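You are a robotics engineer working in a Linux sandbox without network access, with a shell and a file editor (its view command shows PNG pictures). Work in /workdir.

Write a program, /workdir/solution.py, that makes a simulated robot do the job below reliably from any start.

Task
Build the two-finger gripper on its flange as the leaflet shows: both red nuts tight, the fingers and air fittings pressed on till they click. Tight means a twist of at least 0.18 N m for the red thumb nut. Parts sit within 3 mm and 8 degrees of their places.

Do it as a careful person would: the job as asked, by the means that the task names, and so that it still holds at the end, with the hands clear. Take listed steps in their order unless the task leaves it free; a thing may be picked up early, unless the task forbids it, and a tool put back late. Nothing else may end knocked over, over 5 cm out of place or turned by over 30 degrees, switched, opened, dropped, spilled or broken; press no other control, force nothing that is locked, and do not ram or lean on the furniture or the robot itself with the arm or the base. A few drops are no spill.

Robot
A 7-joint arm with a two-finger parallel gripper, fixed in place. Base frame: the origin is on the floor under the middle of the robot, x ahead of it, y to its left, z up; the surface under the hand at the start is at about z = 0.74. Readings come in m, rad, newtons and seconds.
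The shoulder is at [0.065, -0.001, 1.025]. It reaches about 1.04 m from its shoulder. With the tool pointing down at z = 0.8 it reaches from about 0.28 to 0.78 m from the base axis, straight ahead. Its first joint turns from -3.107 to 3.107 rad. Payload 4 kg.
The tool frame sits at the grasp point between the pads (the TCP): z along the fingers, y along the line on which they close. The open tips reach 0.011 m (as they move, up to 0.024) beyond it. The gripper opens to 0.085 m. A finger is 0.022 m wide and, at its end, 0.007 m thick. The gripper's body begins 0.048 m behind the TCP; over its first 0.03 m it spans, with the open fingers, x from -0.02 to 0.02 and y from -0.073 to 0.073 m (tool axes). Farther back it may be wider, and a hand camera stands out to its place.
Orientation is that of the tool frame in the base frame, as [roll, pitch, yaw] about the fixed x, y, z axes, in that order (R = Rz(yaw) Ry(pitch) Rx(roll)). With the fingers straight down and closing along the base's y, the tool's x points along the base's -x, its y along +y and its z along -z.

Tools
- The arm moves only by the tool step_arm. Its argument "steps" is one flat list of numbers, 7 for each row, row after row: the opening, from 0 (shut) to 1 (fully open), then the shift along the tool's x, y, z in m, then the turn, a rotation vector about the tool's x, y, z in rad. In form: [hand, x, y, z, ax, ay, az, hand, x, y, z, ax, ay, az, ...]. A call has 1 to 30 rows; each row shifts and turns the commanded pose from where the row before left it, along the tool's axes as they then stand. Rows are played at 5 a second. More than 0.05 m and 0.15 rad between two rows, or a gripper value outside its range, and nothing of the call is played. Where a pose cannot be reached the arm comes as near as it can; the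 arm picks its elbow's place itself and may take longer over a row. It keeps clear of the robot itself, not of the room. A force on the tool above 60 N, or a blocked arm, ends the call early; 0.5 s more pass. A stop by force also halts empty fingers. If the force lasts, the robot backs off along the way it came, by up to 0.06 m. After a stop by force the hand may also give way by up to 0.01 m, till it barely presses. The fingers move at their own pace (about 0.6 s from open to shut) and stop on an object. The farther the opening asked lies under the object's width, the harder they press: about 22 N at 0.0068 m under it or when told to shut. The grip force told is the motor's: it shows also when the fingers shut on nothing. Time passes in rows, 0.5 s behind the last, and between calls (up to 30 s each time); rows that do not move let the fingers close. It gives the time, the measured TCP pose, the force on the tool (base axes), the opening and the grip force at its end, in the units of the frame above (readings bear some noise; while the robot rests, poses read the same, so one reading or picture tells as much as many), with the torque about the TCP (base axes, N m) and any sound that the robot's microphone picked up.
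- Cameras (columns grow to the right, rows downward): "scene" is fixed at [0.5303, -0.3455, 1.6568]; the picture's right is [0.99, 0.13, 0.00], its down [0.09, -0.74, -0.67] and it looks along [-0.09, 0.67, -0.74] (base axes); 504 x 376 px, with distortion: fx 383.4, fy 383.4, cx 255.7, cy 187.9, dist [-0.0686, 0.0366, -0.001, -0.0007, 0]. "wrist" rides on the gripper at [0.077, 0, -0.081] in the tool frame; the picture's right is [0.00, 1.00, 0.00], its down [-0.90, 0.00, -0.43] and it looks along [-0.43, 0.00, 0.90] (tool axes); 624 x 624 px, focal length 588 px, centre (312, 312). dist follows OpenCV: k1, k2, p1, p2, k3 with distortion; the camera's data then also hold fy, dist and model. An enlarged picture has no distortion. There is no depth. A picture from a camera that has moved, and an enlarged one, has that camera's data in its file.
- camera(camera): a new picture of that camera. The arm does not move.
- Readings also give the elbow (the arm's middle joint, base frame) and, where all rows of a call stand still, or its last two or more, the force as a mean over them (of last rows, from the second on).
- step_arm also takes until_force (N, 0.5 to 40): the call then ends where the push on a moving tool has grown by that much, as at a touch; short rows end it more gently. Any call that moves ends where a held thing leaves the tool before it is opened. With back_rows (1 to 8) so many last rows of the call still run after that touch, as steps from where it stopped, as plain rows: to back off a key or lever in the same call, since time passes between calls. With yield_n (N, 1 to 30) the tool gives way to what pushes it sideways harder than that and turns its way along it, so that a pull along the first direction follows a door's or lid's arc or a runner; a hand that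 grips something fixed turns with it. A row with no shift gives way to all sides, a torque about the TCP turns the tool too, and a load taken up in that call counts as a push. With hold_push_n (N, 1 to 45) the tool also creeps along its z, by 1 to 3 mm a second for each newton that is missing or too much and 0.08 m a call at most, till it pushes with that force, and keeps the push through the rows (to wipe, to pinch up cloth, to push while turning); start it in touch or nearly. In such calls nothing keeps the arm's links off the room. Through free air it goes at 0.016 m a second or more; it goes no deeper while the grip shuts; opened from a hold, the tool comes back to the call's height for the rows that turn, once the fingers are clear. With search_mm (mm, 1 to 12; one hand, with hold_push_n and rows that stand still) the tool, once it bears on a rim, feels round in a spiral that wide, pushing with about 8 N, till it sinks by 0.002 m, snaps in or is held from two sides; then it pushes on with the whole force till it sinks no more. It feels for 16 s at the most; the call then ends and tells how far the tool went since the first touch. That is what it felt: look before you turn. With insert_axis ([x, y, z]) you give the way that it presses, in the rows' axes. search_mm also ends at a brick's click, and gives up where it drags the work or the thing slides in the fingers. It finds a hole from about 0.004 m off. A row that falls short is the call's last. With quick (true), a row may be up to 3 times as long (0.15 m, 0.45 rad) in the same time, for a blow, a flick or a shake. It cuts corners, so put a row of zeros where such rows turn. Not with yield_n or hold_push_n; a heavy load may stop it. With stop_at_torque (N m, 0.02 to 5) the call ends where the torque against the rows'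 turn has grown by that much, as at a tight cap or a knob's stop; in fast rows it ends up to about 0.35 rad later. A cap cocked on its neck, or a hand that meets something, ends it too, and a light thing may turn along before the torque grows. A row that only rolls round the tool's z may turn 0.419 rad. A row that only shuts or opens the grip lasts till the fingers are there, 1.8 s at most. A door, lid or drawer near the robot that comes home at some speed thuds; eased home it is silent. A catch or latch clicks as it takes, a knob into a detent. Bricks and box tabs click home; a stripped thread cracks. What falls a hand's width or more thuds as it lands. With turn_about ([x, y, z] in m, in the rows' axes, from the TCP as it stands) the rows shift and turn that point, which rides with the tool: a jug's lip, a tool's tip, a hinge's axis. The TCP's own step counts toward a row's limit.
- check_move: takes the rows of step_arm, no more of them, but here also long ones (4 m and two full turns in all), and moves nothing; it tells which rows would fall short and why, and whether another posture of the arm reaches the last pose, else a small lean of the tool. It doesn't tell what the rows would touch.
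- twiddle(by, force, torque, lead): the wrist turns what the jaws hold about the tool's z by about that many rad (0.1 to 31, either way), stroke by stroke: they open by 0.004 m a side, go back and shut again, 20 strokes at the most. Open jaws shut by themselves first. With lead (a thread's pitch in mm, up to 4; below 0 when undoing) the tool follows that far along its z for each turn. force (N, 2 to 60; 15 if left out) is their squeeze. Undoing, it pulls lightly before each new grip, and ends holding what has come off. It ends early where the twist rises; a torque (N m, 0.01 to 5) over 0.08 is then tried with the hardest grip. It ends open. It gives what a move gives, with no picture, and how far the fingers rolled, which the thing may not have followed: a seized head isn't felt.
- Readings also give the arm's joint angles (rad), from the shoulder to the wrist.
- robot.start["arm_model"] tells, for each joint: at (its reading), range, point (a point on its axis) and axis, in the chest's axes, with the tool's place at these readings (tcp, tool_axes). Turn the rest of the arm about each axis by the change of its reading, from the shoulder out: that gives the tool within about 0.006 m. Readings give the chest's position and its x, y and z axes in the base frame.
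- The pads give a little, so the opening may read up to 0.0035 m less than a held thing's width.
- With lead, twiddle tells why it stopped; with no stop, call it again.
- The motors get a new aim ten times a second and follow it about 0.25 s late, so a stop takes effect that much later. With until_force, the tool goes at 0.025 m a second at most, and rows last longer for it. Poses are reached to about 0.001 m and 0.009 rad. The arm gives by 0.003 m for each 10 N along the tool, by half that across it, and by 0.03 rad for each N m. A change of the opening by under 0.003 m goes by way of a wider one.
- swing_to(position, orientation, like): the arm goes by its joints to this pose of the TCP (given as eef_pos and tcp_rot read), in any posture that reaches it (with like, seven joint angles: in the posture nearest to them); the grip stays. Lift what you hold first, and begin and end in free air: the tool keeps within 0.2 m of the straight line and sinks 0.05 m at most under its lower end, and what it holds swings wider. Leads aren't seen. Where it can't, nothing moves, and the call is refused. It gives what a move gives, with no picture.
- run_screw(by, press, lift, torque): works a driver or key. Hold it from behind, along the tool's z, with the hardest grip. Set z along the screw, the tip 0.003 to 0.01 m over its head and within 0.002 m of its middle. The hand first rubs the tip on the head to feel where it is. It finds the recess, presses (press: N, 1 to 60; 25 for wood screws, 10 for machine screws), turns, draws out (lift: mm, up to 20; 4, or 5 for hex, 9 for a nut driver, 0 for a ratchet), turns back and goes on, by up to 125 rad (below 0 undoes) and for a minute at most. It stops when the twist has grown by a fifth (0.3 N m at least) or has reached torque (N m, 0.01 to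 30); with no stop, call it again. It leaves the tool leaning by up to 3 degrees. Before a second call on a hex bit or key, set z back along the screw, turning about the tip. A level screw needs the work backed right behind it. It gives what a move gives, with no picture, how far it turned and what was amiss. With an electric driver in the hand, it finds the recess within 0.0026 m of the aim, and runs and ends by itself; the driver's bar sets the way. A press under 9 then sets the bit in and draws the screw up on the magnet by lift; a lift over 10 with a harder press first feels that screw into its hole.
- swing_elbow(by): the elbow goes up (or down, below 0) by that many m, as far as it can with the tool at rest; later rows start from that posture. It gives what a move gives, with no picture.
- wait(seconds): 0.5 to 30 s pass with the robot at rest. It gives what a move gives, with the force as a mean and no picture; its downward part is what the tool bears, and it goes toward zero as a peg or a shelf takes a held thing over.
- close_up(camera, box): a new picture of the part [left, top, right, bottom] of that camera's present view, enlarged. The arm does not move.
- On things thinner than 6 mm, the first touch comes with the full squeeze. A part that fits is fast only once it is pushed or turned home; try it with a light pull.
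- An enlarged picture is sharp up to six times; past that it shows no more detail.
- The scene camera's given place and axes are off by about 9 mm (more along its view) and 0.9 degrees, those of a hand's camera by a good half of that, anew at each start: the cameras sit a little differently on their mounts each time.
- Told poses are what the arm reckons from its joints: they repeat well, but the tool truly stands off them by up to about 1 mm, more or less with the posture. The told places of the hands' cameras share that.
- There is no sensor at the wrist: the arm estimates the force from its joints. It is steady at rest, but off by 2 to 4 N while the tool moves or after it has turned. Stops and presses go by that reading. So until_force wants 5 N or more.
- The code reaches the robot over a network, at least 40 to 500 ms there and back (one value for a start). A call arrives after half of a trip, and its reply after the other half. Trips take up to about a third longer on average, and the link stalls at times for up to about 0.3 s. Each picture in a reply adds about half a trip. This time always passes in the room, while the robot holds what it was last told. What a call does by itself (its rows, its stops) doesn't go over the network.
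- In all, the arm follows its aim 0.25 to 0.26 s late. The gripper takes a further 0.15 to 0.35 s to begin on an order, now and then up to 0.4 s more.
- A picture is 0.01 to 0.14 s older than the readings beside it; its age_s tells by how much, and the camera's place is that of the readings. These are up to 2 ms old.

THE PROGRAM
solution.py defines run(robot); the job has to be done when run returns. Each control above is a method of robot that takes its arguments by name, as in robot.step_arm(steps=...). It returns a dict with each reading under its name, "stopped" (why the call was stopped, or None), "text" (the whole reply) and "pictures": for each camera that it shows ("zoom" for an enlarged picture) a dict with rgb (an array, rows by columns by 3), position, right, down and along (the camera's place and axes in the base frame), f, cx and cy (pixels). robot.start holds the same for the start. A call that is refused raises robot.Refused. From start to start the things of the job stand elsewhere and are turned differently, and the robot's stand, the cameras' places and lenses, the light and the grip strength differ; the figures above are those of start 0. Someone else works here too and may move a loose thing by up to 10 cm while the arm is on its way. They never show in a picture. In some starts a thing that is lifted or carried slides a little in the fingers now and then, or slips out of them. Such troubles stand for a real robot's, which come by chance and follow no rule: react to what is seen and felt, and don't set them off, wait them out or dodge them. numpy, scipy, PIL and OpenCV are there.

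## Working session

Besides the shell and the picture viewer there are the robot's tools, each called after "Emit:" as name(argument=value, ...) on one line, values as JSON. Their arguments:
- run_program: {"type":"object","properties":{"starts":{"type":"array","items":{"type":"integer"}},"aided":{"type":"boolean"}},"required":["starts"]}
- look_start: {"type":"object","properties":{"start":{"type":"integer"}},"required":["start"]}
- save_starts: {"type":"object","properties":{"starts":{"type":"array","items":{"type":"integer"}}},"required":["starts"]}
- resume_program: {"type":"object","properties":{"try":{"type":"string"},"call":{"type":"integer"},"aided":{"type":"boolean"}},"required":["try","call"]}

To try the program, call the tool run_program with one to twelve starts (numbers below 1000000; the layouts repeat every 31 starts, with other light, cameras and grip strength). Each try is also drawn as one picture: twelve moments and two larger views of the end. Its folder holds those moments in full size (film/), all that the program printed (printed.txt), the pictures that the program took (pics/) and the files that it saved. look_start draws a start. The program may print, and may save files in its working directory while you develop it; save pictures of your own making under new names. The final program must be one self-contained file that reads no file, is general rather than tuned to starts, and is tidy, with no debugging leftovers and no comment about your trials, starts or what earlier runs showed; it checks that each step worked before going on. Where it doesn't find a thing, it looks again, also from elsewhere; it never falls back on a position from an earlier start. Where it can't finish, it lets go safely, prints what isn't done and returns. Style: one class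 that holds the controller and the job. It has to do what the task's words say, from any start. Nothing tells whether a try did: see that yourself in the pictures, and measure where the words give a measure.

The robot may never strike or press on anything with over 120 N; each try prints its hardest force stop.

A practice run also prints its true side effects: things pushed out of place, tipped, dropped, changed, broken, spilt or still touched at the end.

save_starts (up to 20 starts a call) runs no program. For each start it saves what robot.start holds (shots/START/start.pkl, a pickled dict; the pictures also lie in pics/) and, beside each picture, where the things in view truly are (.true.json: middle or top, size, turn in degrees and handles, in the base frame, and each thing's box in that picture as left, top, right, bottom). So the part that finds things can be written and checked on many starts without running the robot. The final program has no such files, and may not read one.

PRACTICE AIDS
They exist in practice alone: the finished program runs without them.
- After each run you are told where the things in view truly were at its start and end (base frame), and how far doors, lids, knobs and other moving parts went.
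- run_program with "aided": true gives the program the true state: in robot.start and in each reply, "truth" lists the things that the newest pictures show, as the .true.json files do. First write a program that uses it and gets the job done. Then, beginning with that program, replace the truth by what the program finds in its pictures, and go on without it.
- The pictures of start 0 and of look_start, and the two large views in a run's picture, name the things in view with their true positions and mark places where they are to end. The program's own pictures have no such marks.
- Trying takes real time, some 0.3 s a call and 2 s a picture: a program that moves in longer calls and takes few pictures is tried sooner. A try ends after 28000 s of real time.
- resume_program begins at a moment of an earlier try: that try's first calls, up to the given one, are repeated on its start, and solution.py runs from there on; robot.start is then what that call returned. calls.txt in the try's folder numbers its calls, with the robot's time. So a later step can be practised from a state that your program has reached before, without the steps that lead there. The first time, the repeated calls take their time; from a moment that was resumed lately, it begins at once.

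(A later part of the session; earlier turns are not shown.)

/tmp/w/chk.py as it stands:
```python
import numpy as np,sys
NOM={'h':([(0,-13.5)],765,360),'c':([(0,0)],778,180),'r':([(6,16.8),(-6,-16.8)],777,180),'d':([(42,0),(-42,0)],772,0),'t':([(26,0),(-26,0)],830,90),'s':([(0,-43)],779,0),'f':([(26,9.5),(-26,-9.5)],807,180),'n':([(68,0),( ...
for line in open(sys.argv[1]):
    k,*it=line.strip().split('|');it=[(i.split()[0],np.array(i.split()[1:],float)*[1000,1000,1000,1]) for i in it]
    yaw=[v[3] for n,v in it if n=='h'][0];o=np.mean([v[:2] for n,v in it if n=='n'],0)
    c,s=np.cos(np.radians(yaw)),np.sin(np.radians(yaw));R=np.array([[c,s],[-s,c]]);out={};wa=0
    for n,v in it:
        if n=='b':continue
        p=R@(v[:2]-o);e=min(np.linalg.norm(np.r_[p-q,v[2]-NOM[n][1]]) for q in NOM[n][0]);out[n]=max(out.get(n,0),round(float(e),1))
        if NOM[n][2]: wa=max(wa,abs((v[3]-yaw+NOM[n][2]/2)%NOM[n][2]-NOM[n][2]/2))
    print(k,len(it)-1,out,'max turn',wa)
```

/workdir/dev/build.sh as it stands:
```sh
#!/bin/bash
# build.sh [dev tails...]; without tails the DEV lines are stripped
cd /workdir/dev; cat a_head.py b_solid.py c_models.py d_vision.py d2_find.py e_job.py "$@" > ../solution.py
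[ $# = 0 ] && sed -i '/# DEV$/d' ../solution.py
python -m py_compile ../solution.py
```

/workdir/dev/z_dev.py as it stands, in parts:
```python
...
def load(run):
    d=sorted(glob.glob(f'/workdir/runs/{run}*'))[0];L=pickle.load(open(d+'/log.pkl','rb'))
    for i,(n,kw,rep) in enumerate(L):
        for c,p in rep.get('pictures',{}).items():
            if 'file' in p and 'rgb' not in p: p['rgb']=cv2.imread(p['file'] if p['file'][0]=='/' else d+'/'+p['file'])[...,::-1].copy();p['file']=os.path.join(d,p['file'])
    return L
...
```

Emit:
run_program(starts=[47,48,49,50,51,52,53,54,55,56,57,58])

```text
start 47: the program ran to its end; ended at 1304 s after 547 calls; force stops 0; side effects: none; picture: runs/045_start47/film.png
truly, at the start (base frame, m): gripper housing middle [0.409, 0.577, 0.749], turned -22.0 degrees; brass pinion middle [0.798, 0.235, 0.746], turned -72.0 degrees; gripper cover middle [0.659, 0.221, 0.744], turned -142.0 degrees; toothed rack middle [0.458, 0.252, 0.755], turned -164.0 degrees; dowel pin middle [0.485, 0.449, 0.75], turned -177.0 degrees; finger tip middle [0.518, 0.177, 0.749], turned -146.0 degrees; toothed rack middle [0.566, 0.492, 0.755], turned -134.0 degrees; dowel pin middle [0.495, 0.499, 0.75], turned 4.0 degrees; finger tip middle [0.662, -0.02, 0.749], turned -14.0 degrees; jaw sensor middle [0.196, 0.416, 0.757], turned 79.0 degrees; snap-on finger middle [0.714, 0.057, 0.764], turned 155.0 degrees; red thumb nut middle [0.425, 0.189, 0.747], turned 97.0 degrees; air fitting middle [0.41, 0.281, 0.754], turned 42.0 degrees; snap-on finger middle [0.504, 0.109, 0.764], turned -61.0 degrees; red thumb nut middle [0.758, 0.143, 0.747], turned -147.0 degrees; air fitting middle [0.386, 0.309, 0.754],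 turned -148.0 degrees
truly, at the end (base frame, m): gripper housing middle [0.533, 0.321, 0.765], turned -45.0 degrees; gripper cover middle [0.543, 0.331, 0.778], turned 135.0 degrees; toothed rack middle [0.527, 0.322, 0.777], turned 134.0 degrees; dowel pin middle [0.513, 0.36, 0.772], turned -180.0 degrees; finger tip middle [0.526, 0.349, 0.83], turned -135.0 degrees; toothed rack middle [0.559, 0.338, 0.777], turned -44.0 degrees; dowel pin middle [0.573, 0.301, 0.772], turned -5.0 degrees; finger tip middle [0.562, 0.312, 0.83], turned 46.0 degrees; jaw sensor middle [0.513, 0.3, 0.779], turned 63.0 degrees; snap-on finger middle [0.518, 0.342, 0.807], turned 135.0 degrees; red thumb nut middle [0.494, 0.378, 0.789], turned 57.0 degrees; air fitting middle [0.536, 0.276, 0.781], turned 75.0 degrees; snap-on finger middle [0.568, 0.318, 0.807], turned -44.0 degrees; red thumb nut middle [0.59, 0.282, 0.789], turned -168.0 degrees; air fitting middle [0.488, 0.324, 0.781], turned -106.0 degrees; parts block middle [0.291, 0.412, 0.747], turned -45.0 degrees
miss rack 11.2; Step 15, fitting: stopped in row 7: the held thing left the tool; the commanded pose is now the measured one
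Step 15, fitting: it slipped out of the fingers
END t 1304.2 calls 547 built 16

start 48: the program ran to its end; ended at 1442 s after 620 calls; force stops 0; side effects: none; picture: runs/045_start48/film.png
truly, at the start (base frame, m): gripper housing middle [0.387, 0.559, 0.749], turned -42.0 degrees; gripper cover middle [0.782, 0.27, 0.744], turned 131.0 degrees; toothed rack middle [0.422, 0.411, 0.755], turned -107.0 degrees; dowel pin middle [0.578, 0.531, 0.75], turned -60.0 degrees; finger tip middle [0.665, 0.372, 0.749], turned -112.0 degrees; toothed rack middle [0.57, 0.467, 0.755], turned 62.0 degrees; dowel pin middle [0.393, 0.267, 0.75], turned -114.0 degrees; finger tip middle [0.715, 0.177, 0.749], turned 13.0 degrees; jaw sensor middle [0.642, 0.442, 0.757], turned 83.0 degrees; snap-on finger middle [0.693, 0.058, 0.764], turned 37.0 degrees; red thumb nut middle [0.456, 0.242, 0.747], turned 1.0 degrees; air fitting middle [0.581, 0.408, 0.747], turned 136.0 degrees; snap-on finger middle [0.519, 0.169, 0.764], turned 27.0 degrees; red thumb nut middle [0.741, 0.013, 0.747], turned -24.0 degrees; air fitting middle [0.242, 0.381, 0.754], turned -179.0 degrees; parts block middle [0.291, 0.412, 0.747], turned -45.0 degrees
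truly, at the end (base frame, m): gripper housing middle [0.533, 0.321, 0.765], turned -45.0 degrees; gripper cover middle [0.542, 0.331, 0.778], turned 135.0 degrees; toothed rack middle [0.527, 0.323, 0.777], turned 135.0 degrees; dowel pin middle [0.512, 0.36, 0.772], turned -14.0 degrees; finger tip middle [0.524, 0.349, 0.83], turned -136.0 degrees; toothed rack middle [0.559, 0.338, 0.777], turned -45.0 degrees; dowel pin middle [0.572, 0.301, 0.772], turned -120.0 degrees; finger tip middle [0.561, 0.312, 0.83], turned 46.0 degrees; jaw sensor middle [0.512, 0.301, 0.779], turned 99.0 degrees; snap-on finger middle [0.518, 0.342, 0.807], turned 136.0 degrees; red thumb nut middle [0.494, 0.378, 0.789], turned -3.0 degrees; air fitting middle [0.488, 0.324, 0.781], turned 75.0 degrees; snap-on finger middle [0.567, 0.318, 0.807], turned -45.0 degrees; red thumb nut middle [0.59, 0.282, 0.789], turned -22.0 degrees; air fitting middle [0.536, 0.276, 0.781], turned -165.0 degrees; parts block middle [0.291, 0.412, 0.747], turned -45.0 degrees
Step 6, dowel: it slipped out of the fingers
Step 6, dowel: stopped in row 1: the held thing left the tool; the commanded pose is now the measured one
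Step 15, fitting: it was not found
END t 1442.2 calls 620 built 16

start 49: the program ran to its end; ended at 1833 s after 869 calls; force stops 0; side effects: none; picture: runs/045_start49/film.png
truly, at the start (base frame, m): gripper housing middle [0.46, 0.65, 0.749], turned 125.0 degrees; brass pinion middle [0.466, 0.262, 0.746], turned -91.0 degrees; gripper cover middle [0.656, 0.459, 0.744], turned 162.0 degrees; toothed rack middle [0.395, 0.551, 0.755], turned 81.0 degrees; dowel pin middle [0.46, 0.534, 0.75], turned 27.0 degrees; finger tip middle [0.653, 0.208, 0.749], turned 146.0 degrees; toothed rack middle [0.31, 0.654, 0.755], turned -139.0 degrees; dowel pin middle [0.273, 0.434, 0.75], turned -72.0 degrees; finger tip middle [0.69, 0.264, 0.749], turned 35.0 degrees; jaw sensor middle [0.542, 0.514, 0.757], turned -79.0 degrees; snap-on finger middle [0.744, 0.227, 0.764], turned -2.0 degrees; red thumb nut middle [0.815, 0.21, 0.747], turned 119.0 degrees; air fitting middle [0.507, 0.302, 0.754], turned 161.0 degrees; snap-on finger middle [0.755, 0.367, 0.764], turned -153.0 degrees; red thumb nut middle [0.435, 0.309, 0.747], turned 92.0 degrees; air fitting middle [0.396, 0.445, 0.754], turned 66.0 degrees
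truly, at the end (base frame, m): gripper housing middle [0.532, 0.392, 0.765], turned -45.0 degrees; gripper cover middle [0.542, 0.401, 0.778], turned -45.0 degrees; toothed rack middle [0.557, 0.409, 0.777], turned -46.0 degrees; dowel pin middle [0.512, 0.431, 0.772], turned 18.0 degrees; finger tip middle [0.525, 0.419, 0.83], turned 134.0 degrees; toothed rack middle [0.527, 0.393, 0.777], turned 135.0 degrees; dowel pin middle [0.572, 0.371, 0.772], turned -93.0 degrees; finger tip middle [0.559, 0.383, 0.83], turned 45.0 degrees; jaw sensor middle [0.512, 0.371, 0.779], turned -80.0 degrees; snap-on finger middle [0.566, 0.389, 0.807], turned -46.0 degrees; red thumb nut middle [0.494, 0.449, 0.789], turned 165.0 degrees; air fitting middle [0.488, 0.395, 0.781], turned -166.0 degrees; snap-on finger middle [0.518, 0.413, 0.807], turned 135.0 degrees; red thumb nut middle [0.59, 0.353, 0.789], turned 44.0 degrees; air fitting middle [0.535, 0.347, 0.781], turned 75.0 degrees; parts block middle [0.291, 0.482, 0.747], turned -45.0 degrees
Step 1, housing: it slipped out of the fingers
miss rack 11.6; Step 7, cover: stopped in row 2: the held thing left the tool; the commanded pose is now the measured one
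Step 7, cover: stopped in row 13: the held thing left the tool; the commanded pose is now the measured one
Step 7, cover: it is not where it was seen
Step 9, nut: it slipped out of the fingers
END t 1833.2 calls 869 built 16

start 50: the program ran to its end; ended at 1107 s after 473 calls; force stops 0; side effects: none; picture: runs/045_start50/film.png
truly, at the start (base frame, m): gripper housing middle [0.338, 0.55, 0.749], turned -35.0 degrees; brass pinion middle [0.653, 0.352, 0.746], turned -179.0 degrees; gripper cover middle [0.753, 0.213, 0.744], turned -19.0 degrees; toothed rack middle [0.306, 0.265, 0.755], turned -80.0 degrees; dowel pin middle [0.25, 0.448, 0.75], turned 86.0 degrees; finger tip middle [0.542, 0.493, 0.749], turned 83.0 degrees; toothed rack middle [0.183, 0.35, 0.755], turned -8.0 degrees; dowel pin middle [0.274, 0.353, 0.75], turned 125.0 degrees; finger tip middle [0.384, 0.266, 0.749], turned -23.0 degrees; jaw sensor middle [0.534, 0.436, 0.757], turned 114.0 degrees; snap-on finger middle [0.496, 0.235, 0.764], turned -67.0 degrees; red thumb nut middle [0.587, 0.065, 0.747], turned 50.0 degrees; air fitting middle [0.318, 0.439, 0.754], turned 116.0 degrees; snap-on finger middle [0.49, 0.474, 0.764], turned -165.0 degrees; red thumb nut middle [0.589, 0.156, 0.747], turned 25.0 degrees; air fitting middle [0.144, 0.416, 0.754], turned 20.0 degrees
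truly, at the end (base frame, m): gripper housing middle [0.427, 0.356, 0.765], turned -45.0 degrees; gripper cover middle [0.437, 0.366, 0.778], turned -45.0 degrees; toothed rack middle [0.421, 0.358, 0.777], turned 135.0 degrees; dowel pin middle [0.407, 0.395, 0.772], turned 74.0 degrees; finger tip middle [0.455, 0.347, 0.83], turned 135.0 degrees; toothed rack middle [0.453, 0.373, 0.777], turned -45.0 degrees; dowel pin middle [0.467, 0.336, 0.772], turned 105.0 degrees; finger tip middle [0.419, 0.384, 0.83], turned 45.0 degrees; jaw sensor middle [0.407, 0.335, 0.779], turned 112.0 degrees; snap-on finger middle [0.462, 0.354, 0.807], turned -45.0 degrees; red thumb nut middle [0.388, 0.414, 0.789], turned 61.0 degrees; air fitting middle [0.382, 0.359, 0.781], turned 135.0 degrees; snap-on finger middle [0.412, 0.377, 0.807], turned 135.0 degrees; red thumb nut middle [0.484, 0.317, 0.789], turned -6.0 degrees; air fitting middle [0.43, 0.311, 0.781], turned 15.0 degrees; parts block middle [0.185, 0.447, 0.747], turned -45.0 degrees
miss rack 11.8; miss rack 10.4; miss rack 12.2; Step 6, dowel: the fingers did not close on it
END t 1107.0 calls 473 built 16

start 51: the program ran to its end; ended at 1225 s after 449 calls; force stops 0; side effects: none; picture: runs/045_start51/film.png
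truly, at the start (base frame, m): gripper housing middle [0.247, 0.651, 0.749], turned -43.0 degrees; brass pinion middle [0.448, 0.48, 0.746], turned 87.0 degrees; gripper cover middle [0.558, 0.371, 0.744], turned -63.0 degrees; toothed rack middle [0.326, 0.7, 0.755], turned -170.0 degrees; dowel pin middle [0.338, 0.258, 0.75], turned 166.0 degrees; finger tip middle [0.459, 0.591, 0.749], turned 127.0 degrees; toothed rack middle [0.282, 0.355, 0.755], turned -176.0 degrees; dowel pin middle [0.214, 0.49, 0.75], turned -162.0 degrees; finger tip middle [0.651, 0.219, 0.749], turned 53.0 degrees; jaw sensor middle [0.38, 0.283, 0.757], turned -70.0 degrees; snap-on finger middle [0.701, 0.383, 0.764], turned 4.0 degrees; red thumb nut middle [0.25, 0.533, 0.747], turned 92.0 degrees; air fitting middle [0.215, 0.584, 0.754], turned 55.0 degrees; snap-on finger middle [0.285, 0.274, 0.764], turned -87.0 degrees; red thumb nut middle [0.339, 0.314, 0.747], turned -147.0 degrees; air fitting middle [0.408, 0.547, 0.754], turned 47.0 degrees
truly, at the end (base frame, m): gripper housing middle [0.356, 0.427, 0.765], turned -45.0 degrees; gripper cover middle [0.365, 0.437, 0.778], turned -45.0 degrees; toothed rack middle [0.349, 0.43, 0.777], turned 135.0 degrees; dowel pin middle [0.395, 0.407, 0.772], turned 167.0 degrees; finger tip middle [0.347, 0.456, 0.83], turned 46.0 degrees; toothed rack middle [0.381, 0.445, 0.777], turned -44.0 degrees; dowel pin middle [0.336, 0.466, 0.772], turned -178.0 degrees; finger tip middle [0.385, 0.419, 0.83], turned 46.0 degrees; jaw sensor middle [0.335, 0.407, 0.779], turned -67.0 degrees; snap-on finger middle [0.34, 0.449, 0.807], turned 135.0 degrees; red thumb nut middle [0.317, 0.484, 0.789], turned 51.0 degrees; air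 fitting middle [0.359, 0.382, 0.781], turned 15.0 degrees; snap-on finger middle [0.39, 0.425, 0.807], turned -44.0 degrees; red thumb nut middle [0.414, 0.388, 0.789], turned 170.0 degrees; air fitting middle [0.311, 0.43, 0.781], turned -165.0 degrees; parts block middle [0.115, 0.518, 0.747], turned -45.0 degrees
miss rack 10.7; miss rack 11.5; END t 1224.5 calls 449 built 16

start 52: the program ran to its end; ended at 1010 s after 430 calls; force stops 0; side effects: none; picture: runs/045_start52/film.png
truly, at the start (base frame, m): gripper housing middle [0.31, 0.605, 0.749], turned -156.0 degrees; brass pinion middle [0.613, 0.156, 0.746], turned -123.0 degrees; gripper cover middle [0.531, 0.265, 0.744], turned -140.0 degrees; toothed rack middle [0.13, 0.603, 0.755], turned -108.0 degrees; dowel pin middle [0.188, 0.538, 0.75], turned -136.0 degrees; finger tip middle [0.643, 0.106, 0.749], turned 87.0 degrees; toothed rack middle [0.34, 0.326, 0.755], turned 135.0 degrees; dowel pin middle [0.074, 0.461, 0.75], turned -180.0 degrees; finger tip middle [0.334, 0.27, 0.749], turned 34.0 degrees; jaw sensor middle [0.287, 0.353, 0.757], turned 152.0 degrees; snap-on finger middle [0.614, 0.392, 0.764], turned -172.0 degrees; red thumb nut middle [0.228, 0.495, 0.747], turned -140.0 degrees; air fitting middle [0.285, 0.737, 0.754], turned 17.0 degrees; snap-on finger middle [0.767, 0.249, 0.764], turned -99.0 degrees; red thumb nut middle [0.373, 0.197, 0.747], turned 31.0 degrees; air fitting middle [0.298, 0.29, 0.754], turned 33.0 degrees
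truly, at the end (base frame, m): gripper housing middle [0.392, 0.392, 0.765], turned -45.0 degrees; gripper cover middle [0.401, 0.401, 0.778], turned 135.0 degrees; toothed rack middle [0.417, 0.409, 0.777], turned -45.0 degrees; dowel pin middle [0.372, 0.431, 0.772], turned -164.0 degrees; finger tip middle [0.384, 0.42, 0.83], turned 135.0 degrees; toothed rack middle [0.385, 0.394, 0.777], turned 135.0 degrees; dowel pin middle [0.431, 0.372, 0.772], turned 146.0 degrees; finger tip middle [0.42, 0.383, 0.83], turned 45.0 degrees; jaw sensor middle [0.371, 0.371, 0.779], turned 146.0 degrees; snap-on finger middle [0.426, 0.39, 0.807], turned -45.0 degrees; red thumb nut middle [0.353, 0.449, 0.789], turned 177.0 degrees; air fitting middle [0.347, 0.395, 0.781], turned 15.0 degrees; snap-on finger middle [0.377, 0.413, 0.807], turned 135.0 degrees; red thumb nut middle [0.449, 0.353, 0.789], turned 17.0 degrees; air fitting middle [0.395, 0.347, 0.781], turned 15.0 degrees; parts block middle [0.15, 0.482, 0.747], turned -45.0 degrees
END t 1010.1 calls 430 built 16

start 53: the program ran to its end; ended at 1033 s after 437 calls; force stops 0; side effects: none; picture: runs/045_start53/film.png
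truly, at the start (base frame, m): gripper housing middle [0.273, 0.633, 0.749], turned -131.0 degrees; brass pinion middle [0.552, 0.183, 0.746], turned -65.0 degrees; gripper cover middle [0.766, 0.284, 0.744], turned -149.0 degrees; toothed rack middle [0.338, 0.337, 0.755], turned 130.0 degrees; dowel pin middle [0.374, 0.236, 0.75], turned -29.0 degrees; finger tip middle [0.556, 0.405, 0.749], turned 146.0 degrees; toothed rack middle [0.583, 0.467, 0.755], turned 69.0 degrees; dowel pin middle [0.374, 0.489, 0.75], turned -126.0 degrees; finger tip middle [0.439, 0.291, 0.749], turned 159.0 degrees; jaw sensor middle [0.307, 0.522, 0.757], turned -22.0 degrees; snap-on finger middle [0.581, 0.309, 0.764], turned -58.0 degrees; red thumb nut middle [0.711, 0.044, 0.747], turned -84.0 degrees; air fitting middle [0.392, 0.274, 0.754], turned -163.0 degrees; snap-on finger middle [0.451, 0.189, 0.764], turned -3.0 degrees; red thumb nut middle [0.644, 0.167, 0.747], turned -1.0 degrees; air fitting middle [0.488, 0.53, 0.754], turned 78.0 degrees
truly, at the end (base frame, m): gripper housing middle [0.462, 0.392, 0.765], turned -45.0 degrees; gripper cover middle [0.472, 0.401, 0.778], turned -45.0 degrees; toothed rack middle [0.488, 0.408, 0.777], turned -45.0 degrees; dowel pin middle [0.502, 0.372, 0.772], turned -35.0 degrees; finger tip middle [0.455, 0.42, 0.83], turned 135.0 degrees; toothed rack middle [0.457, 0.394, 0.777], turned 135.0 degrees; dowel pin middle [0.442, 0.431, 0.772], turned -127.0 degrees; finger tip middle [0.491, 0.383, 0.83], turned -136.0 degrees; jaw sensor middle [0.442, 0.371, 0.779], turned -28.0 degrees; snap-on finger middle [0.497, 0.389, 0.807], turned -45.0 degrees; red thumb nut middle [0.52, 0.353, 0.789], turned -96.0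 degrees; air fitting middle [0.417, 0.395, 0.781], turned -165.0 degrees; snap-on finger middle [0.448, 0.413, 0.807], turned 135.0 degrees; red thumb nut middle [0.424, 0.449, 0.789], turned -5.0 degrees; air fitting middle [0.465, 0.347, 0.781], turned 75.0 degrees; parts block middle [0.221, 0.482, 0.747], turned -45.0 degrees
miss rack 10.0; END t 1032.9 calls 437 built 16

start 54: the program ran to its end; ended at 1334 s after 500 calls; force stops 0; side effects: none; picture: runs/045_start54/film.png
truly, at the start (base frame, m): gripper housing middle [0.299, 0.531, 0.749], turned 86.0 degrees; brass pinion middle [0.488, 0.069, 0.746], turned 49.0 degrees; gripper cover middle [0.661, 0.126, 0.744], turned -122.0 degrees; toothed rack middle [0.116, 0.592, 0.755], turned 175.0 degrees; dowel pin middle [0.193, 0.461, 0.75], turned 63.0 degrees; finger tip middle [0.314, 0.264, 0.749], turned -117.0 degrees; toothed rack middle [0.241, 0.279, 0.755], turned -52.0 degrees; dowel pin middle [0.349, 0.247, 0.75], turned -79.0 degrees; finger tip middle [0.434, 0.428, 0.749], turned 86.0 degrees; jaw sensor middle [0.022, 0.463, 0.757], turned -161.0 degrees; snap-on finger middle [0.525, 0.173, 0.764], turned 2.0 degrees; red thumb nut middle [0.557, 0.306, 0.747], turned -111.0 degrees; air fitting middle [0.234, 0.682, 0.754], turned -6.0 degrees; snap-on finger middle [0.515, 0.261, 0.764], turned 26.0 degrees; red thumb nut middle [0.603, 0.223, 0.747], turned 44.0 degrees; air fitting middle [0.467, 0.223, 0.754], turned -126.0 degrees
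truly, at the end (base frame, m): gripper housing middle [0.356, 0.356, 0.765], turned -45.0 degrees; gripper cover middle [0.366, 0.366, 0.778], turned 135.0 degrees; toothed rack middle [0.35, 0.358, 0.777], turned 135.0 degrees; finger tip middle [0.347, 0.384, 0.83], turned -45.0 degrees; toothed rack middle [0.382, 0.373, 0.777], turned -44.0 degrees; dowel pin middle [0.336, 0.395, 0.772], turned -43.0 degrees; finger tip middle [0.384, 0.346, 0.83], turned 45.0 degrees; jaw sensor middle [0.336, 0.335, 0.779], turned 154.0 degrees; snap-on finger middle [0.391, 0.353, 0.807], turned -45.0 degrees; red thumb nut middle [0.317, 0.414, 0.789], turned -112.0 degrees; air fitting middle [0.359, 0.311, 0.781], turned -45.0 degrees; snap-on finger middle [0.341, 0.377, 0.807], turned 135.0 degrees; red thumb nut middle [0.414, 0.317, 0.789], turned 9.0 degrees; air fitting middle [0.311, 0.359, 0.781], turned -105.0 degrees; parts block middle [0.115, 0.447, 0.747], turned -45.0 degrees; gripper leaflet middle [0.608, 0.547, 0.873], turned -45.0 degrees
Step 1, housing: the fingers met something on their way down
Step 8, nut: it slipped out of the fingers
END t 1334.0 calls 500 built 16

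start 55: the program ran to its end; ended at 1218 s after 561 calls; force stops 0; side effects: none; picture: runs/045_start55/film.png
truly, at the start (base frame, m): gripper housing middle [0.444, 0.592, 0.749], turned -33.0 degrees; brass pinion middle [0.635, 0.212, 0.746], turned 162.0 degrees; gripper cover middle [0.858, 0.393, 0.744], turned -158.0 degrees; toothed rack middle [0.356, 0.369, 0.755], turned 37.0 degrees; dowel pin middle [0.338, 0.671, 0.75], turned 25.0 degrees; finger tip middle [0.493, 0.308, 0.749], turned -10.0 degrees; toothed rack middle [0.224, 0.65, 0.755], turned -141.0 degrees; dowel pin middle [0.338, 0.523, 0.75], turned -169.0 degrees; finger tip middle [0.56, 0.208, 0.749], turned 171.0 degrees; jaw sensor middle [0.644, 0.463, 0.757], turned -63.0 degrees; snap-on finger middle [0.706, 0.166, 0.764], turned 162.0 degrees; red thumb nut middle [0.649, 0.359, 0.747], turned -172.0 degrees; air fitting middle [0.551, 0.524, 0.747], turned 152.0 degrees; snap-on finger middle [0.528, 0.259, 0.764], turned -14.0 degrees; red thumb nut middle [0.607, 0.329, 0.747], turned -17.0 degrees; air fitting middle [0.574, 0.516, 0.754], turned -33.0 degrees
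truly, at the end (base frame, m): gripper housing middle [0.498, 0.427, 0.765], turned -45.0 degrees; gripper cover middle [0.507, 0.437, 0.778], turned 135.0 degrees; toothed rack middle [0.523, 0.444, 0.777], turned -45.0 degrees; dowel pin middle [0.478, 0.466, 0.772], turned 7.0 degrees; finger tip middle [0.489, 0.455, 0.83], turned 46.0 degrees; toothed rack middle [0.492, 0.429, 0.777], turned 135.0 degrees; dowel pin middle [0.537, 0.407, 0.772], turned 157.0 degrees; finger tip middle [0.526, 0.418, 0.83], turned -134.0 degrees; jaw sensor middle [0.477, 0.406, 0.779], turned -52.0 degrees; snap-on finger middle [0.483, 0.449, 0.807], turned 135.0 degrees; red thumb nut middle [0.459, 0.484, 0.789], turned 172.0 degrees; air fitting middle [0.501, 0.382, 0.781], turned -165.0 degrees; snap-on finger middle [0.532, 0.425, 0.807], turned -45.0 degrees; red thumb nut middle [0.555, 0.388, 0.789], turned -56.0 degrees; air fitting middle [0.453, 0.43, 0.781], turned 15.0 degrees; parts block middle [0.256, 0.518, 0.747], turned -45.0 degrees
Step 12, tip: it is not where it was seen
Step 15, fitting: it was not found
END t 1217.8 calls 561 built 16

start 56: the program ran to its end; ended at 1276 s after 578 calls; force stops 0; side effects: none; picture: runs/045_start56/film.png
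truly, at the start (base frame, m): gripper housing middle [0.312, 0.665, 0.749], turned -38.0 degrees; brass pinion middle [0.73, 0.405, 0.746], turned -52.0 degrees; gripper cover middle [0.571, 0.493, 0.744], turned 118.0 degrees; toothed rack middle [0.301, 0.406, 0.755], turned -29.0 degrees; dowel pin middle [0.128, 0.507, 0.75], turned -108.0 degrees; finger tip middle [0.551, 0.302, 0.749], turned 93.0 degrees; toothed rack middle [0.174, 0.433, 0.755], turned -10.0 degrees; dowel pin middle [0.449, 0.567, 0.75], turned 103.0 degrees; finger tip middle [0.409, 0.257, 0.749], turned 87.0 degrees; jaw sensor middle [0.448, 0.63, 0.757], turned -20.0 degrees; snap-on finger middle [0.67, 0.199, 0.764], turned 97.0 degrees; red thumb nut middle [0.465, 0.22, 0.747], turned 160.0 degrees; air fitting middle [0.284, 0.34, 0.754], turned -82.0 degrees; snap-on finger middle [0.367, 0.323, 0.764], turned 165.0 degrees; red thumb nut middle [0.618, 0.224, 0.747], turned -122.0 degrees; air fitting middle [0.262, 0.504, 0.747], turned 40.0 degrees
truly, at the end (base frame, m): gripper housing middle [0.427, 0.427, 0.765], turned -45.0 degrees; gripper cover middle [0.437, 0.437, 0.778], turned 135.0 degrees; toothed rack middle [0.42, 0.43, 0.777], turned 135.0 degrees; dowel pin middle [0.466, 0.407, 0.772], turned -142.0 degrees; finger tip middle [0.455, 0.418, 0.83], turned 135.0 degrees; toothed rack middle [0.453, 0.444, 0.777], turned -45.0 degrees; dowel pin middle [0.407, 0.467, 0.772], turned 104.0 degrees; finger tip middle [0.418, 0.456, 0.83], turned 136.0 degrees; jaw sensor middle [0.406, 0.406, 0.779], turned -36.0 degrees; snap-on finger middle [0.411, 0.449, 0.807], turned 135.0 degrees; red thumb nut middle [0.484, 0.388, 0.789], turned 142.0 degrees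; air fitting middle [0.43, 0.382, 0.781], turned -105.0 degrees; snap-on finger middle [0.462, 0.425, 0.807], turned -45.0 degrees; red thumb nut middle [0.388, 0.484, 0.789], turned -141.0 degrees; air fitting middle [0.382, 0.43, 0.781], turned 15.0 degrees; parts block middle [0.185, 0.517, 0.747], turned -45.0 degrees
miss rack 9.9; miss finger 9.1; Step 15, fitting: it was not found
Step 15, fitting: it slipped out of the fingers
END t 1275.6 calls 578 built 16

start 57: the program ran to its end; ended at 1284 s after 500 calls; force stops 0; side effects: none; picture: runs/045_start57/film.png
truly, at the start (base frame, m): gripper housing middle [0.338, 0.632, 0.749], turned -137.0 degrees; brass pinion middle [0.624, 0.305, 0.746], turned -140.0 degrees; gripper cover middle [0.786, 0.321, 0.744], turned -173.0 degrees; toothed rack middle [0.476, 0.632, 0.755], turned -133.0 degrees; dowel pin middle [0.21, 0.503, 0.75], turned -158.0 degrees; finger tip middle [0.603, 0.137, 0.749], turned -37.0 degrees; toothed rack middle [0.26, 0.699, 0.755], turned -14.0 degrees; dowel pin middle [0.118, 0.628, 0.75], turned -63.0 degrees; finger tip middle [0.629, 0.541, 0.749], turned 29.0 degrees; jaw sensor middle [0.632, 0.359, 0.757], turned 31.0 degrees; snap-on finger middle [0.496, 0.223, 0.764], turned -24.0 degrees; red thumb nut middle [0.37, 0.353, 0.747], turned 60.0 degrees; air fitting middle [0.322, 0.476, 0.754], turned 34.0 degrees; snap-on finger middle [0.509, 0.294, 0.764], turned 10.0 degrees; red thumb nut middle [0.441, 0.341, 0.747], turned 123.0 degrees; air fitting middle [0.289, 0.409, 0.754], turned 166.0 degrees
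truly, at the end (base frame, m): gripper housing middle [0.463, 0.462, 0.765], turned -45.0 degrees; gripper cover middle [0.472, 0.472, 0.778], turned -45.0 degrees; toothed rack middle [0.488, 0.479, 0.777], turned -45.0 degrees; dowel pin middle [0.442, 0.501, 0.772], turned -154.0 degrees; finger tip middle [0.491, 0.454, 0.83], turned -44.0 degrees; toothed rack middle [0.456, 0.464, 0.777], turned 135.0 degrees; dowel pin middle [0.502, 0.442, 0.772], turned -101.0 degrees; finger tip middle [0.453, 0.49, 0.83], turned 45.0 degrees; jaw sensor middle [0.442, 0.441, 0.779], turned 47.0 degrees; snap-on finger middle [0.497, 0.46, 0.807], turned -45.0 degrees; red thumb nut middle [0.52, 0.424, 0.789], turned 24.0 degrees; air fitting middle [0.418, 0.465, 0.781], turned -45.0 degrees; snap-on finger middle [0.447, 0.483, 0.807], turned 135.0 degrees; red thumb nut middle [0.424, 0.52, 0.789], turned 80.0 degrees; air fitting middle [0.466, 0.417, 0.781], turned 135.0 degrees; parts block middle [0.221, 0.553, 0.747], turned -45.0 degrees
Step 1, housing: the fingers met something on their way down
miss rack 12.1; END t 1283.9 calls 500 built 16

start 58: the program ran to its end; ended at 985 s after 418 calls; force stops 0; side effects: none; picture: runs/045_start58/film.png
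truly, at the start (base frame, m): gripper housing middle [0.27, 0.637, 0.749], turned 120.0 degrees; brass pinion middle [0.463, 0.315, 0.746], turned 133.0 degrees; gripper cover middle [0.623, 0.119, 0.744], turned -156.0 degrees; toothed rack middle [0.146, 0.58, 0.755], turned 135.0 degrees; dowel pin middle [0.329, 0.334, 0.75], turned 47.0 degrees; finger tip middle [0.278, 0.378, 0.749], turned -132.0 degrees; toothed rack middle [0.401, 0.529, 0.755], turned 123.0 degrees; dowel pin middle [0.107, 0.448, 0.75], turned -11.0 degrees; finger tip middle [0.61, 0.384, 0.749], turned 99.0 degrees; jaw sensor middle [0.202, 0.583, 0.757], turned 142.0 degrees; snap-on finger middle [0.544, 0.486, 0.764], turned -17.0 degrees; red thumb nut middle [0.222, 0.385, 0.747], turned -145.0 degrees; air fitting middle [0.111, 0.65, 0.754], turned 127.0 degrees; snap-on finger middle [0.643, 0.331, 0.764], turned -2.0 degrees; red thumb nut middle [0.481, 0.495, 0.747], turned 26.0 degrees; air fitting middle [0.175, 0.374, 0.754], turned 156.0 degrees
truly, at the end (base frame, m): gripper housing middle [0.356, 0.426, 0.765], turned -45.0 degrees; gripper cover middle [0.366, 0.436, 0.778], turned -45.0 degrees; toothed rack middle [0.382, 0.444, 0.777], turned -45.0 degrees; dowel pin middle [0.395, 0.407, 0.772], turned 38.0 degrees; finger tip middle [0.347, 0.455, 0.83], turned 134.0 degrees; toothed rack middle [0.349, 0.428, 0.777], turned 135.0 degrees; dowel pin middle [0.336, 0.466, 0.772], turned -22.0 degrees; finger tip middle [0.384, 0.418, 0.83], turned 135.0 degrees; jaw sensor middle [0.335, 0.405, 0.779], turned 115.0 degrees; snap-on finger middle [0.391, 0.425, 0.807], turned -45.0 degrees; red thumb nut middle [0.414, 0.388, 0.789], turned 149.0 degrees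; air fitting middle [0.311, 0.43, 0.781], turned -105.0 degrees; snap-on finger middle [0.341, 0.448, 0.807], turned 136.0 degrees; red thumb nut middle [0.317, 0.484, 0.789], turned 17.0 degrees; air fitting middle [0.359, 0.382, 0.781], turned 135.0 degrees; parts block middle [0.115, 0.518, 0.747], turned -45.0 degrees
END t 984.7 calls 418 built 16
```

```bash
cd /tmp/w; cat > ends2.txt <<'E'
47|h .533 .321 .765 -45|c .543 .331 .778 135|r .527 .322 .777 134|d .513 .36 .772 0|t .526 .349 .83 -135|r .559 .338 .777 -44|d .573 .301 .772 0|t .562 .312 .83 46|s .513 .3 .779 0|f .518 .342 .807 135|n .494 .378 .789 0|a .536 .276 .781 75|f .568 .318 .807 -44|n .59 .282 .789 0|a .488 .324 .781 -106|b .291 .412 .747 -45
48|h .533 .321 .765 -45|c .542 .331 .778 135|r .527 .323 .777 135|d .512 .36 .772 0|t .524 .349 .83 -136|r .559 .338 .777 -45|d .572 .301 .772 0|t .561 .312 .83 46|s .512 .301 .779 0|f .518 .342 .807 136|n .494 .378 .789 0|a .488 .324 .781 75|f .567 .318 .807 -45|n .59 .282 .789 0|a .536 .276 .781 -165|b .291 .412 .747 -45
49|h .532 .392 .765 -45|c .542 .401 .778 -45|r .557 .409 .777 -46|d .512 .431 .772 0|t .525 .419 .83 134|r .527 .393 .777 135|d .572 .371 .772 0|t .559 .383 .83 45|s .512 .371 .779 0|f .566 .389 .807 -46|n .494 .449 .789 0|a .488 .395 .781 -166|f .518 .413 .807 135|n .59 .353 .789 0|a .535 .347 .781 75|b .291 .482 .747 -45
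50|h .427 .356 .765 -45|c .437 .366 .778 -45|r .421 .358 .777 135|d .407 .395 .772 0|t .455 .347 .83 135|r .453 .373 .777 -45|d .467 .336 .772 0|t .419 .384 .83 45|s .407 .335 .779 0|f .462 .354 .807 -45|n .388 .414 .789 0|a .382 .359 .781 135|f .412 .377 .807 135|n .484 .317 .789 0|a .43 .311 .781 15|b .185 .447 .747 -45
51|h .356 .427 .765 -45|c .365 .437 .778 -45|r .349 .43 .777 135|d .395 .407 .772 0|t .347 .456 .83 46|r .381 .445 .777 -44|d .336 .466 .772 0|t .385 .419 .83 46|s .335 .407 .779 0|f .34 .449 .807 135|n .317 .484 .789 0|a .359 .382 .781 15|f .39 .425 .807 -44|n .414 .388 .789 0|a .311 .43 .781 -165|b .115 .518 .747 -45
52|h .392 .392 .765 -45|c .401 .401 .778 135|r .417 .409 .777 -45|d .372 .431 .772 0|t .384 .42 .83 135|r .385 .394 .777 135|d .431 .372 .772 0|t .42 .383 .83 45|s .371 .371 .779 0|f .426 .39 .807 -45|n .353 .449 .789 0|a .347 .395 .781 15|f .377 .413 .807 135|n .449 .353 .789 0|a .395 .347 .781 15|b .15 .482 .747 -45
53|h .462 .392 .765 -45|c .472 .401 .778 -45|r .488 .408 .777 -45|d .502 .372 .772 0|t .455 .42 .83 135|r .457 .394 .777 135|d .442 .431 .772 0|t .491 .383 .83 -136|s .442 .371 .779 0|f .497 .389 .807 -45|n .52 .353 .789 0|a .417 .395 .781 -165|f .448 .413 .807 135|n .424 .449 .789 0|a .465 .347 .781 75|b .221 .482 .747 -45
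54|h .356 .356 .765 -45|c .366 .366 .778 135|r .35 .358 .777 135|t .347 .384 .83 -45|r .382 .373 .777 -44|d .336 .395 .772 0|t .384 .346 .83 45|s .336 .335 .779 0|f .391 .353 .807 -45|n .317 .414 .789 0|a .359 .311 .781 -45|f .341 .377 .807 135|n .414 .317 .789 0|a .311 .359 .781 -105|b .115 .447 .747 -45
55|h .498 .427 .765 -45|c .507 .437 .778 135|r .523 .444 .777 -45|d .478 .466 .772 0|t .489 .455 .83 46|r .492 .429 .777 135|d .537 .407 .772 0|t .526 .418 .83 -134|s .477 .406 .779 0|f .483 .449 .807 135|n .459 .484 .789 0|a .501 .382 .781 -165|f .532 .425 .807 -45|n .555 .388 .789 0|a .453 .43 .781 15|b .256 .518 .747 -45
56|h .427 .427 .765 -45|c .437 .437 .778 135|r .42 .43 .777 135|d .466 .407 .772 0|t .455 .418 .83 135|r .453 .444 .777 -45|d .407 .467 .772 0|t .418 .456 .83 136|s .406 .406 .779 0|f .411 .449 .807 135|n .484 .388 .789 0|a .43 .382 .781 -105|f .462 .425 .807 -45|n .388 .484 .789 0|a .382 .43 .781 15|b .185 .517 .747 -45
57|h .463 .462 .765 -45|c .472 .472 .778 -45|r .488 .479 .777 -45|d .442 .501 .772 0|t .491 .454 .83 -44|r .456 .464 .777 135|d .502 .442 .772 0|t .453 .49 .83 45|s .442 .441 .779 0|f .497 .46 .807 -45|n .52 .424 .789 0|a .418 .465 .781 -45|f .447 .483 .807 135|n .424 .52 .789 0|a .466 .417 .781 135|b .221 .553 .747 -45
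58|h .356 .426 .765 -45|c .366 .436 .778 -45|r .382 .444 .777 -45|d .395 .407 .772 0|t .347 .455 .83 134|r .349 .428 .777 135|d .336 .466 .772 0|t .384 .418 .83 135|s .335 .405 .779 0|f .391 .425 .807 -45|n .414 .388 .789 0|a .311 .43 .781 -105|f .341 .448 .807 136|n .317 .484 .789 0|a .359 .382 .781 135|b .115 .518 .747 -45
E
python chk.py ends2.txt; cat > chk3.py <<'E'
import numpy as np,sys
NOM={'r':(6,16.8),'f':(26,9.5),'t':(26,0)}
E=[]
for line in open(sys.argv[1]):
    k,*it=line.strip().split('|');it=[(i.split()[0],np.array(i.split()[1:],float)*[1000,1000,1000,1]) for i in it]
    yaw=[v[3] for n,v in it if n=='h'][0]
    c,s=np.cos(np.radians(yaw)),np.sin(np.radians(yaw));R=np.array([[c,s],[-s,c]])
    o=np.mean([v[:2] for n,v in it if n=='n'],0)
    for side in (1,-1):
        E.append(np.mean([min((side*(R@(v[:2]-o))-NOM[name] for n,v in it if n==name),key=np.linalg.norm) for name in 'rft'],0))
E=np.array(E);print('along rms',np.sqrt((E[:,0]**2).mean()).round(2),'max',np.abs(E[:,0]).max().round(2),'across rms',np.sqrt((E[:,1]**2).mean()).round(2))
E
python chk3.py ends.txt; python chk3.py ends2.txt; cd /workdir/runs; grep -E "INSERT finger aside centred" 045_*/dev.txt | cut -c1-150; grep -c pop 045_*/dev.txt; grep -h "pop" 045_*/dev.txt | cut -c1-160
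for d in 045_*; do python - "$d" <<'E'
import pickle,sys,re
L=pickle.load(open(sys.argv[1]+'/log.pkl','rb'))
heard=' '.join(str(r.get('heard')) for _,_,r in L if r.get('heard'))
print(sys.argv[1],'snaps',heard.count('snap'),'pops',heard.count('pop'),'crack',heard.count('crack'),'thud',heard.count('thud'),'torque stops at 0.20:',sum(n=='twiddle' and abs(kw['torque']-0.2)<1e-6 and 'torque asked' in str(r.get('stopped')) for n,kw,r in L))
E
done
```

```text
47 15 {'h': 0.8, 'c': 1.4, 'r': 1.2, 'd': 1.5, 't': 2.5, 's': 1.5, 'f': 1.2, 'n': 0.1, 'a': 0.6} max turn 1.0
48 15 {'h': 0.8, 'c': 1.0, 'r': 1.3, 'd': 0.8, 't': 0.7, 's': 1.5, 'f': 1.2, 'n': 0.1, 'a': 0.6} max turn 1.0
49 15 {'h': 0.7, 'c': 0, 'r': 1.2, 'd': 0.4, 't': 1.4, 's': 0.6, 'f': 1.2, 'n': 0.1, 'a': 0.8} max turn 1.0
50 15 {'h': 0.5, 'c': 1.1, 'r': 1.1, 'd': 1.3, 't': 1.4, 's': 1.4, 'f': 1.1, 'n': 0.4, 'a': 0.5} max turn 0
51 15 {'h': 0.5, 'c': 1.1, 'r': 1.7, 'd': 0.7, 't': 1.8, 's': 1.4, 'f': 1.4, 'n': 0.4, 'a': 0.5} max turn 1.0
52 15 {'h': 0.8, 'c': 0, 'r': 0.6, 'd': 0.8, 't': 1.5, 's': 0.6, 'f': 1.2, 'n': 0.1, 'a': 0.6} max turn 0
53 15 {'h': 0.7, 'c': 0, 'r': 1.3, 'd': 0.8, 't': 1.5, 's': 0.6, 'f': 1.2, 'n': 0.1, 'a': 0.8} max turn 1.0
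54 14 {'h': 0.1, 'c': 0.7, 'r': 0.6, 't': 1.1, 'd': 0.3, 's': 0.9, 'f': 0.9, 'n': 0.6, 'a': 0.1} max turn 1.0
55 15 {'h': 0.8, 'c': 1.0, 'r': 1.3, 'd': 0.8, 't': 0.7, 's': 0.6, 'f': 1.7, 'n': 0.1, 'a': 0.6} max turn 1.0
56 15 {'h': 0.8, 'c': 1.4, 'r': 1.6, 'd': 1.5, 't': 1.7, 's': 0.6, 'f': 1.3, 'n': 0.1, 'a': 0.6} max turn 1.0
57 15 {'h': 0.7, 'c': 0, 'r': 0.6, 'd': 0.8, 't': 0.7, 's': 0.7, 'f': 0.7, 'n': 0.1, 'a': 0.8} max turn 1.0
58 15 {'h': 0.5, 'c': 0.5, 'r': 0.5, 'd': 0.7, 't': 0.6, 's': 0.6, 'f': 0.8, 'n': 0.4, 'a': 0.5} max turn 1.0
along rms 0.73 max 1.42 across rms 0.85
along rms 0.6 max 1.29 across rms 0.77
045_start47/dev.txt:#264 INSERT finger aside centred height -0.42 clicked True shift [0.   0.23] off [0.79 0.07] F [-0.3, -2.0, 2.3]
045_start48/dev.txt:#400 INSERT finger aside centred height -0.10 clicked True shift [0.   0.17] off [ 0.2 -0.2] F [0.3, 0.4, -1.0]
045_start49/dev.txt:#715 INSERT finger aside centred height -0.24 clicked True shift [ 0.   -0.56] off [-0.96  0.03] F [0.8, 1.5, 0.8]
045_start49/dev.txt:#741 INSERT finger aside centred height -0.50 clicked True shift [0.  0.5] off [-0.83 -0.1 ] F [0.0, 0.1, 0.5]
045_start50/dev.txt:#323 INSERT finger aside centred height -0.26 clicked True shift [0.   0.77] off [ 0.33 -0.43] F [-0.7, 0.0, -1.5]
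045_start53/dev.txt:#312 INSERT finger aside centred height -0.22 clicked True shift [0.   0.65] off [-0.26  0.3 ] F [-1.5, 1.2, -0.7]
045_start58/dev.txt:#265 INSERT finger aside centred height -0.09 clicked True shift [ 0.   -0.01] off [ 0.04 -0.11] F [-1.3, 1.2, 0.4]
045_start58/dev.txt:#291 INSERT finger aside centred height -0.34 clicked True shift [ 0.   -0.18] off [ 0.11 -0.21] F [1.6, -0.1, -0.7]
045_start47/dev.txt:2
045_start48/dev.txt:0
045_start49/dev.txt:1
045_start50/dev.txt:0
045_start51/dev.txt:0
045_start52/dev.txt:0
045_start53/dev.txt:0
045_start54/dev.txt:0
045_start55/dev.txt:0
045_start56/dev.txt:0
045_start57/dev.txt:0
045_start58/dev.txt:0
#352   t 970.2 heard pop stop None gap 20.3 at [536. 275. 801.] F [0.1, -0.3, 0.9]
#498   t 1235.1 heard pop stop None gap 20.3 at [488. 324. 802.] F [-0.8, 0.3, 0.9]
#807   t 1758.1 heard pop stop None gap 20.5 at [535. 346. 800.] F [1.5, -0.3, 0.5]
045_start47 snaps 6 pops 2 crack 0 thud 1 torque stops at 0.20: 2
045_start48 snaps 4 pops 0 crack 0 thud 0 torque stops at 0.20: 2
045_start49 snaps 5 pops 1 crack 0 thud 0 torque stops at 0.20: 2
045_start50 snaps 4 pops 0 crack 0 thud 0 torque stops at 0.20: 2
045_start51 snaps 4 pops 0 crack 0 thud 0 torque stops at 0.20: 2
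045_start52 snaps 4 pops 0 crack 0 thud 0 torque stops at 0.20: 2
045_start53 snaps 4 pops 0 crack 0 thud 0 torque stops at 0.20: 2
045_start54 snaps 4 pops 0 crack 0 thud 0 torque stops at 0.20: 2
045_start55 snaps 4 pops 0 crack 0 thud 0 torque stops at 0.20: 2
045_start56 snaps 4 pops 0 crack 0 thud 0 torque stops at 0.20: 2
045_start57 snaps 4 pops 0 crack 0 thud 0 torque stops at 0.20: 2
045_start58 snaps 4 pops 0 crack 0 thud 0 torque stops at 0.20: 2
```

```bash
cd /workdir/dev; ./build.sh; cp ../solution.py final_v2.txt; diff final_v1.txt final_v2.txt; awk 'length>120' ../solution.py; grep -c "DEV\|pickle\|truth" ../solution.py; md5sum ../solution.py; ls ../runs | grep -c "start31[01][0-9]$"
```

```text
829a830
> SLIDING = "rack", "finger"
1570c1571,1574
<         """Puts the held part into its seat; after each miss it looks again and aims a little aside."""
---
>         """Puts the held part into its seat; after each miss it looks again and aims a little aside.
> 
>         A part that slides along the housing is then brought to the middle of its place.
>         """
1589,1591c1593,1595
<             elif abs(offset[0] + target[0, 3] - seat[0, 3]) > {"rack": 0.7, "finger": 1.8}.get(step.name, np.inf):
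<                 self.feel(self.hand_for(seat, 0.7 * (step.name == "rack")), stride=0.7)
<                 target = seat
---
>             elif step.name in SLIDING and abs(offset[0] + target[0, 3] - seat[0, 3]) > 0.7:
>                 target = pose(seat[0, 3] - target[0, 3]) @ target
>                 self.feel(self.hand_for(target, 0.7 * (step.name == "rack")), stride=0.7)
0
703e862e4a920d6b21d5df105fe899f2  ../solution.py
0
```

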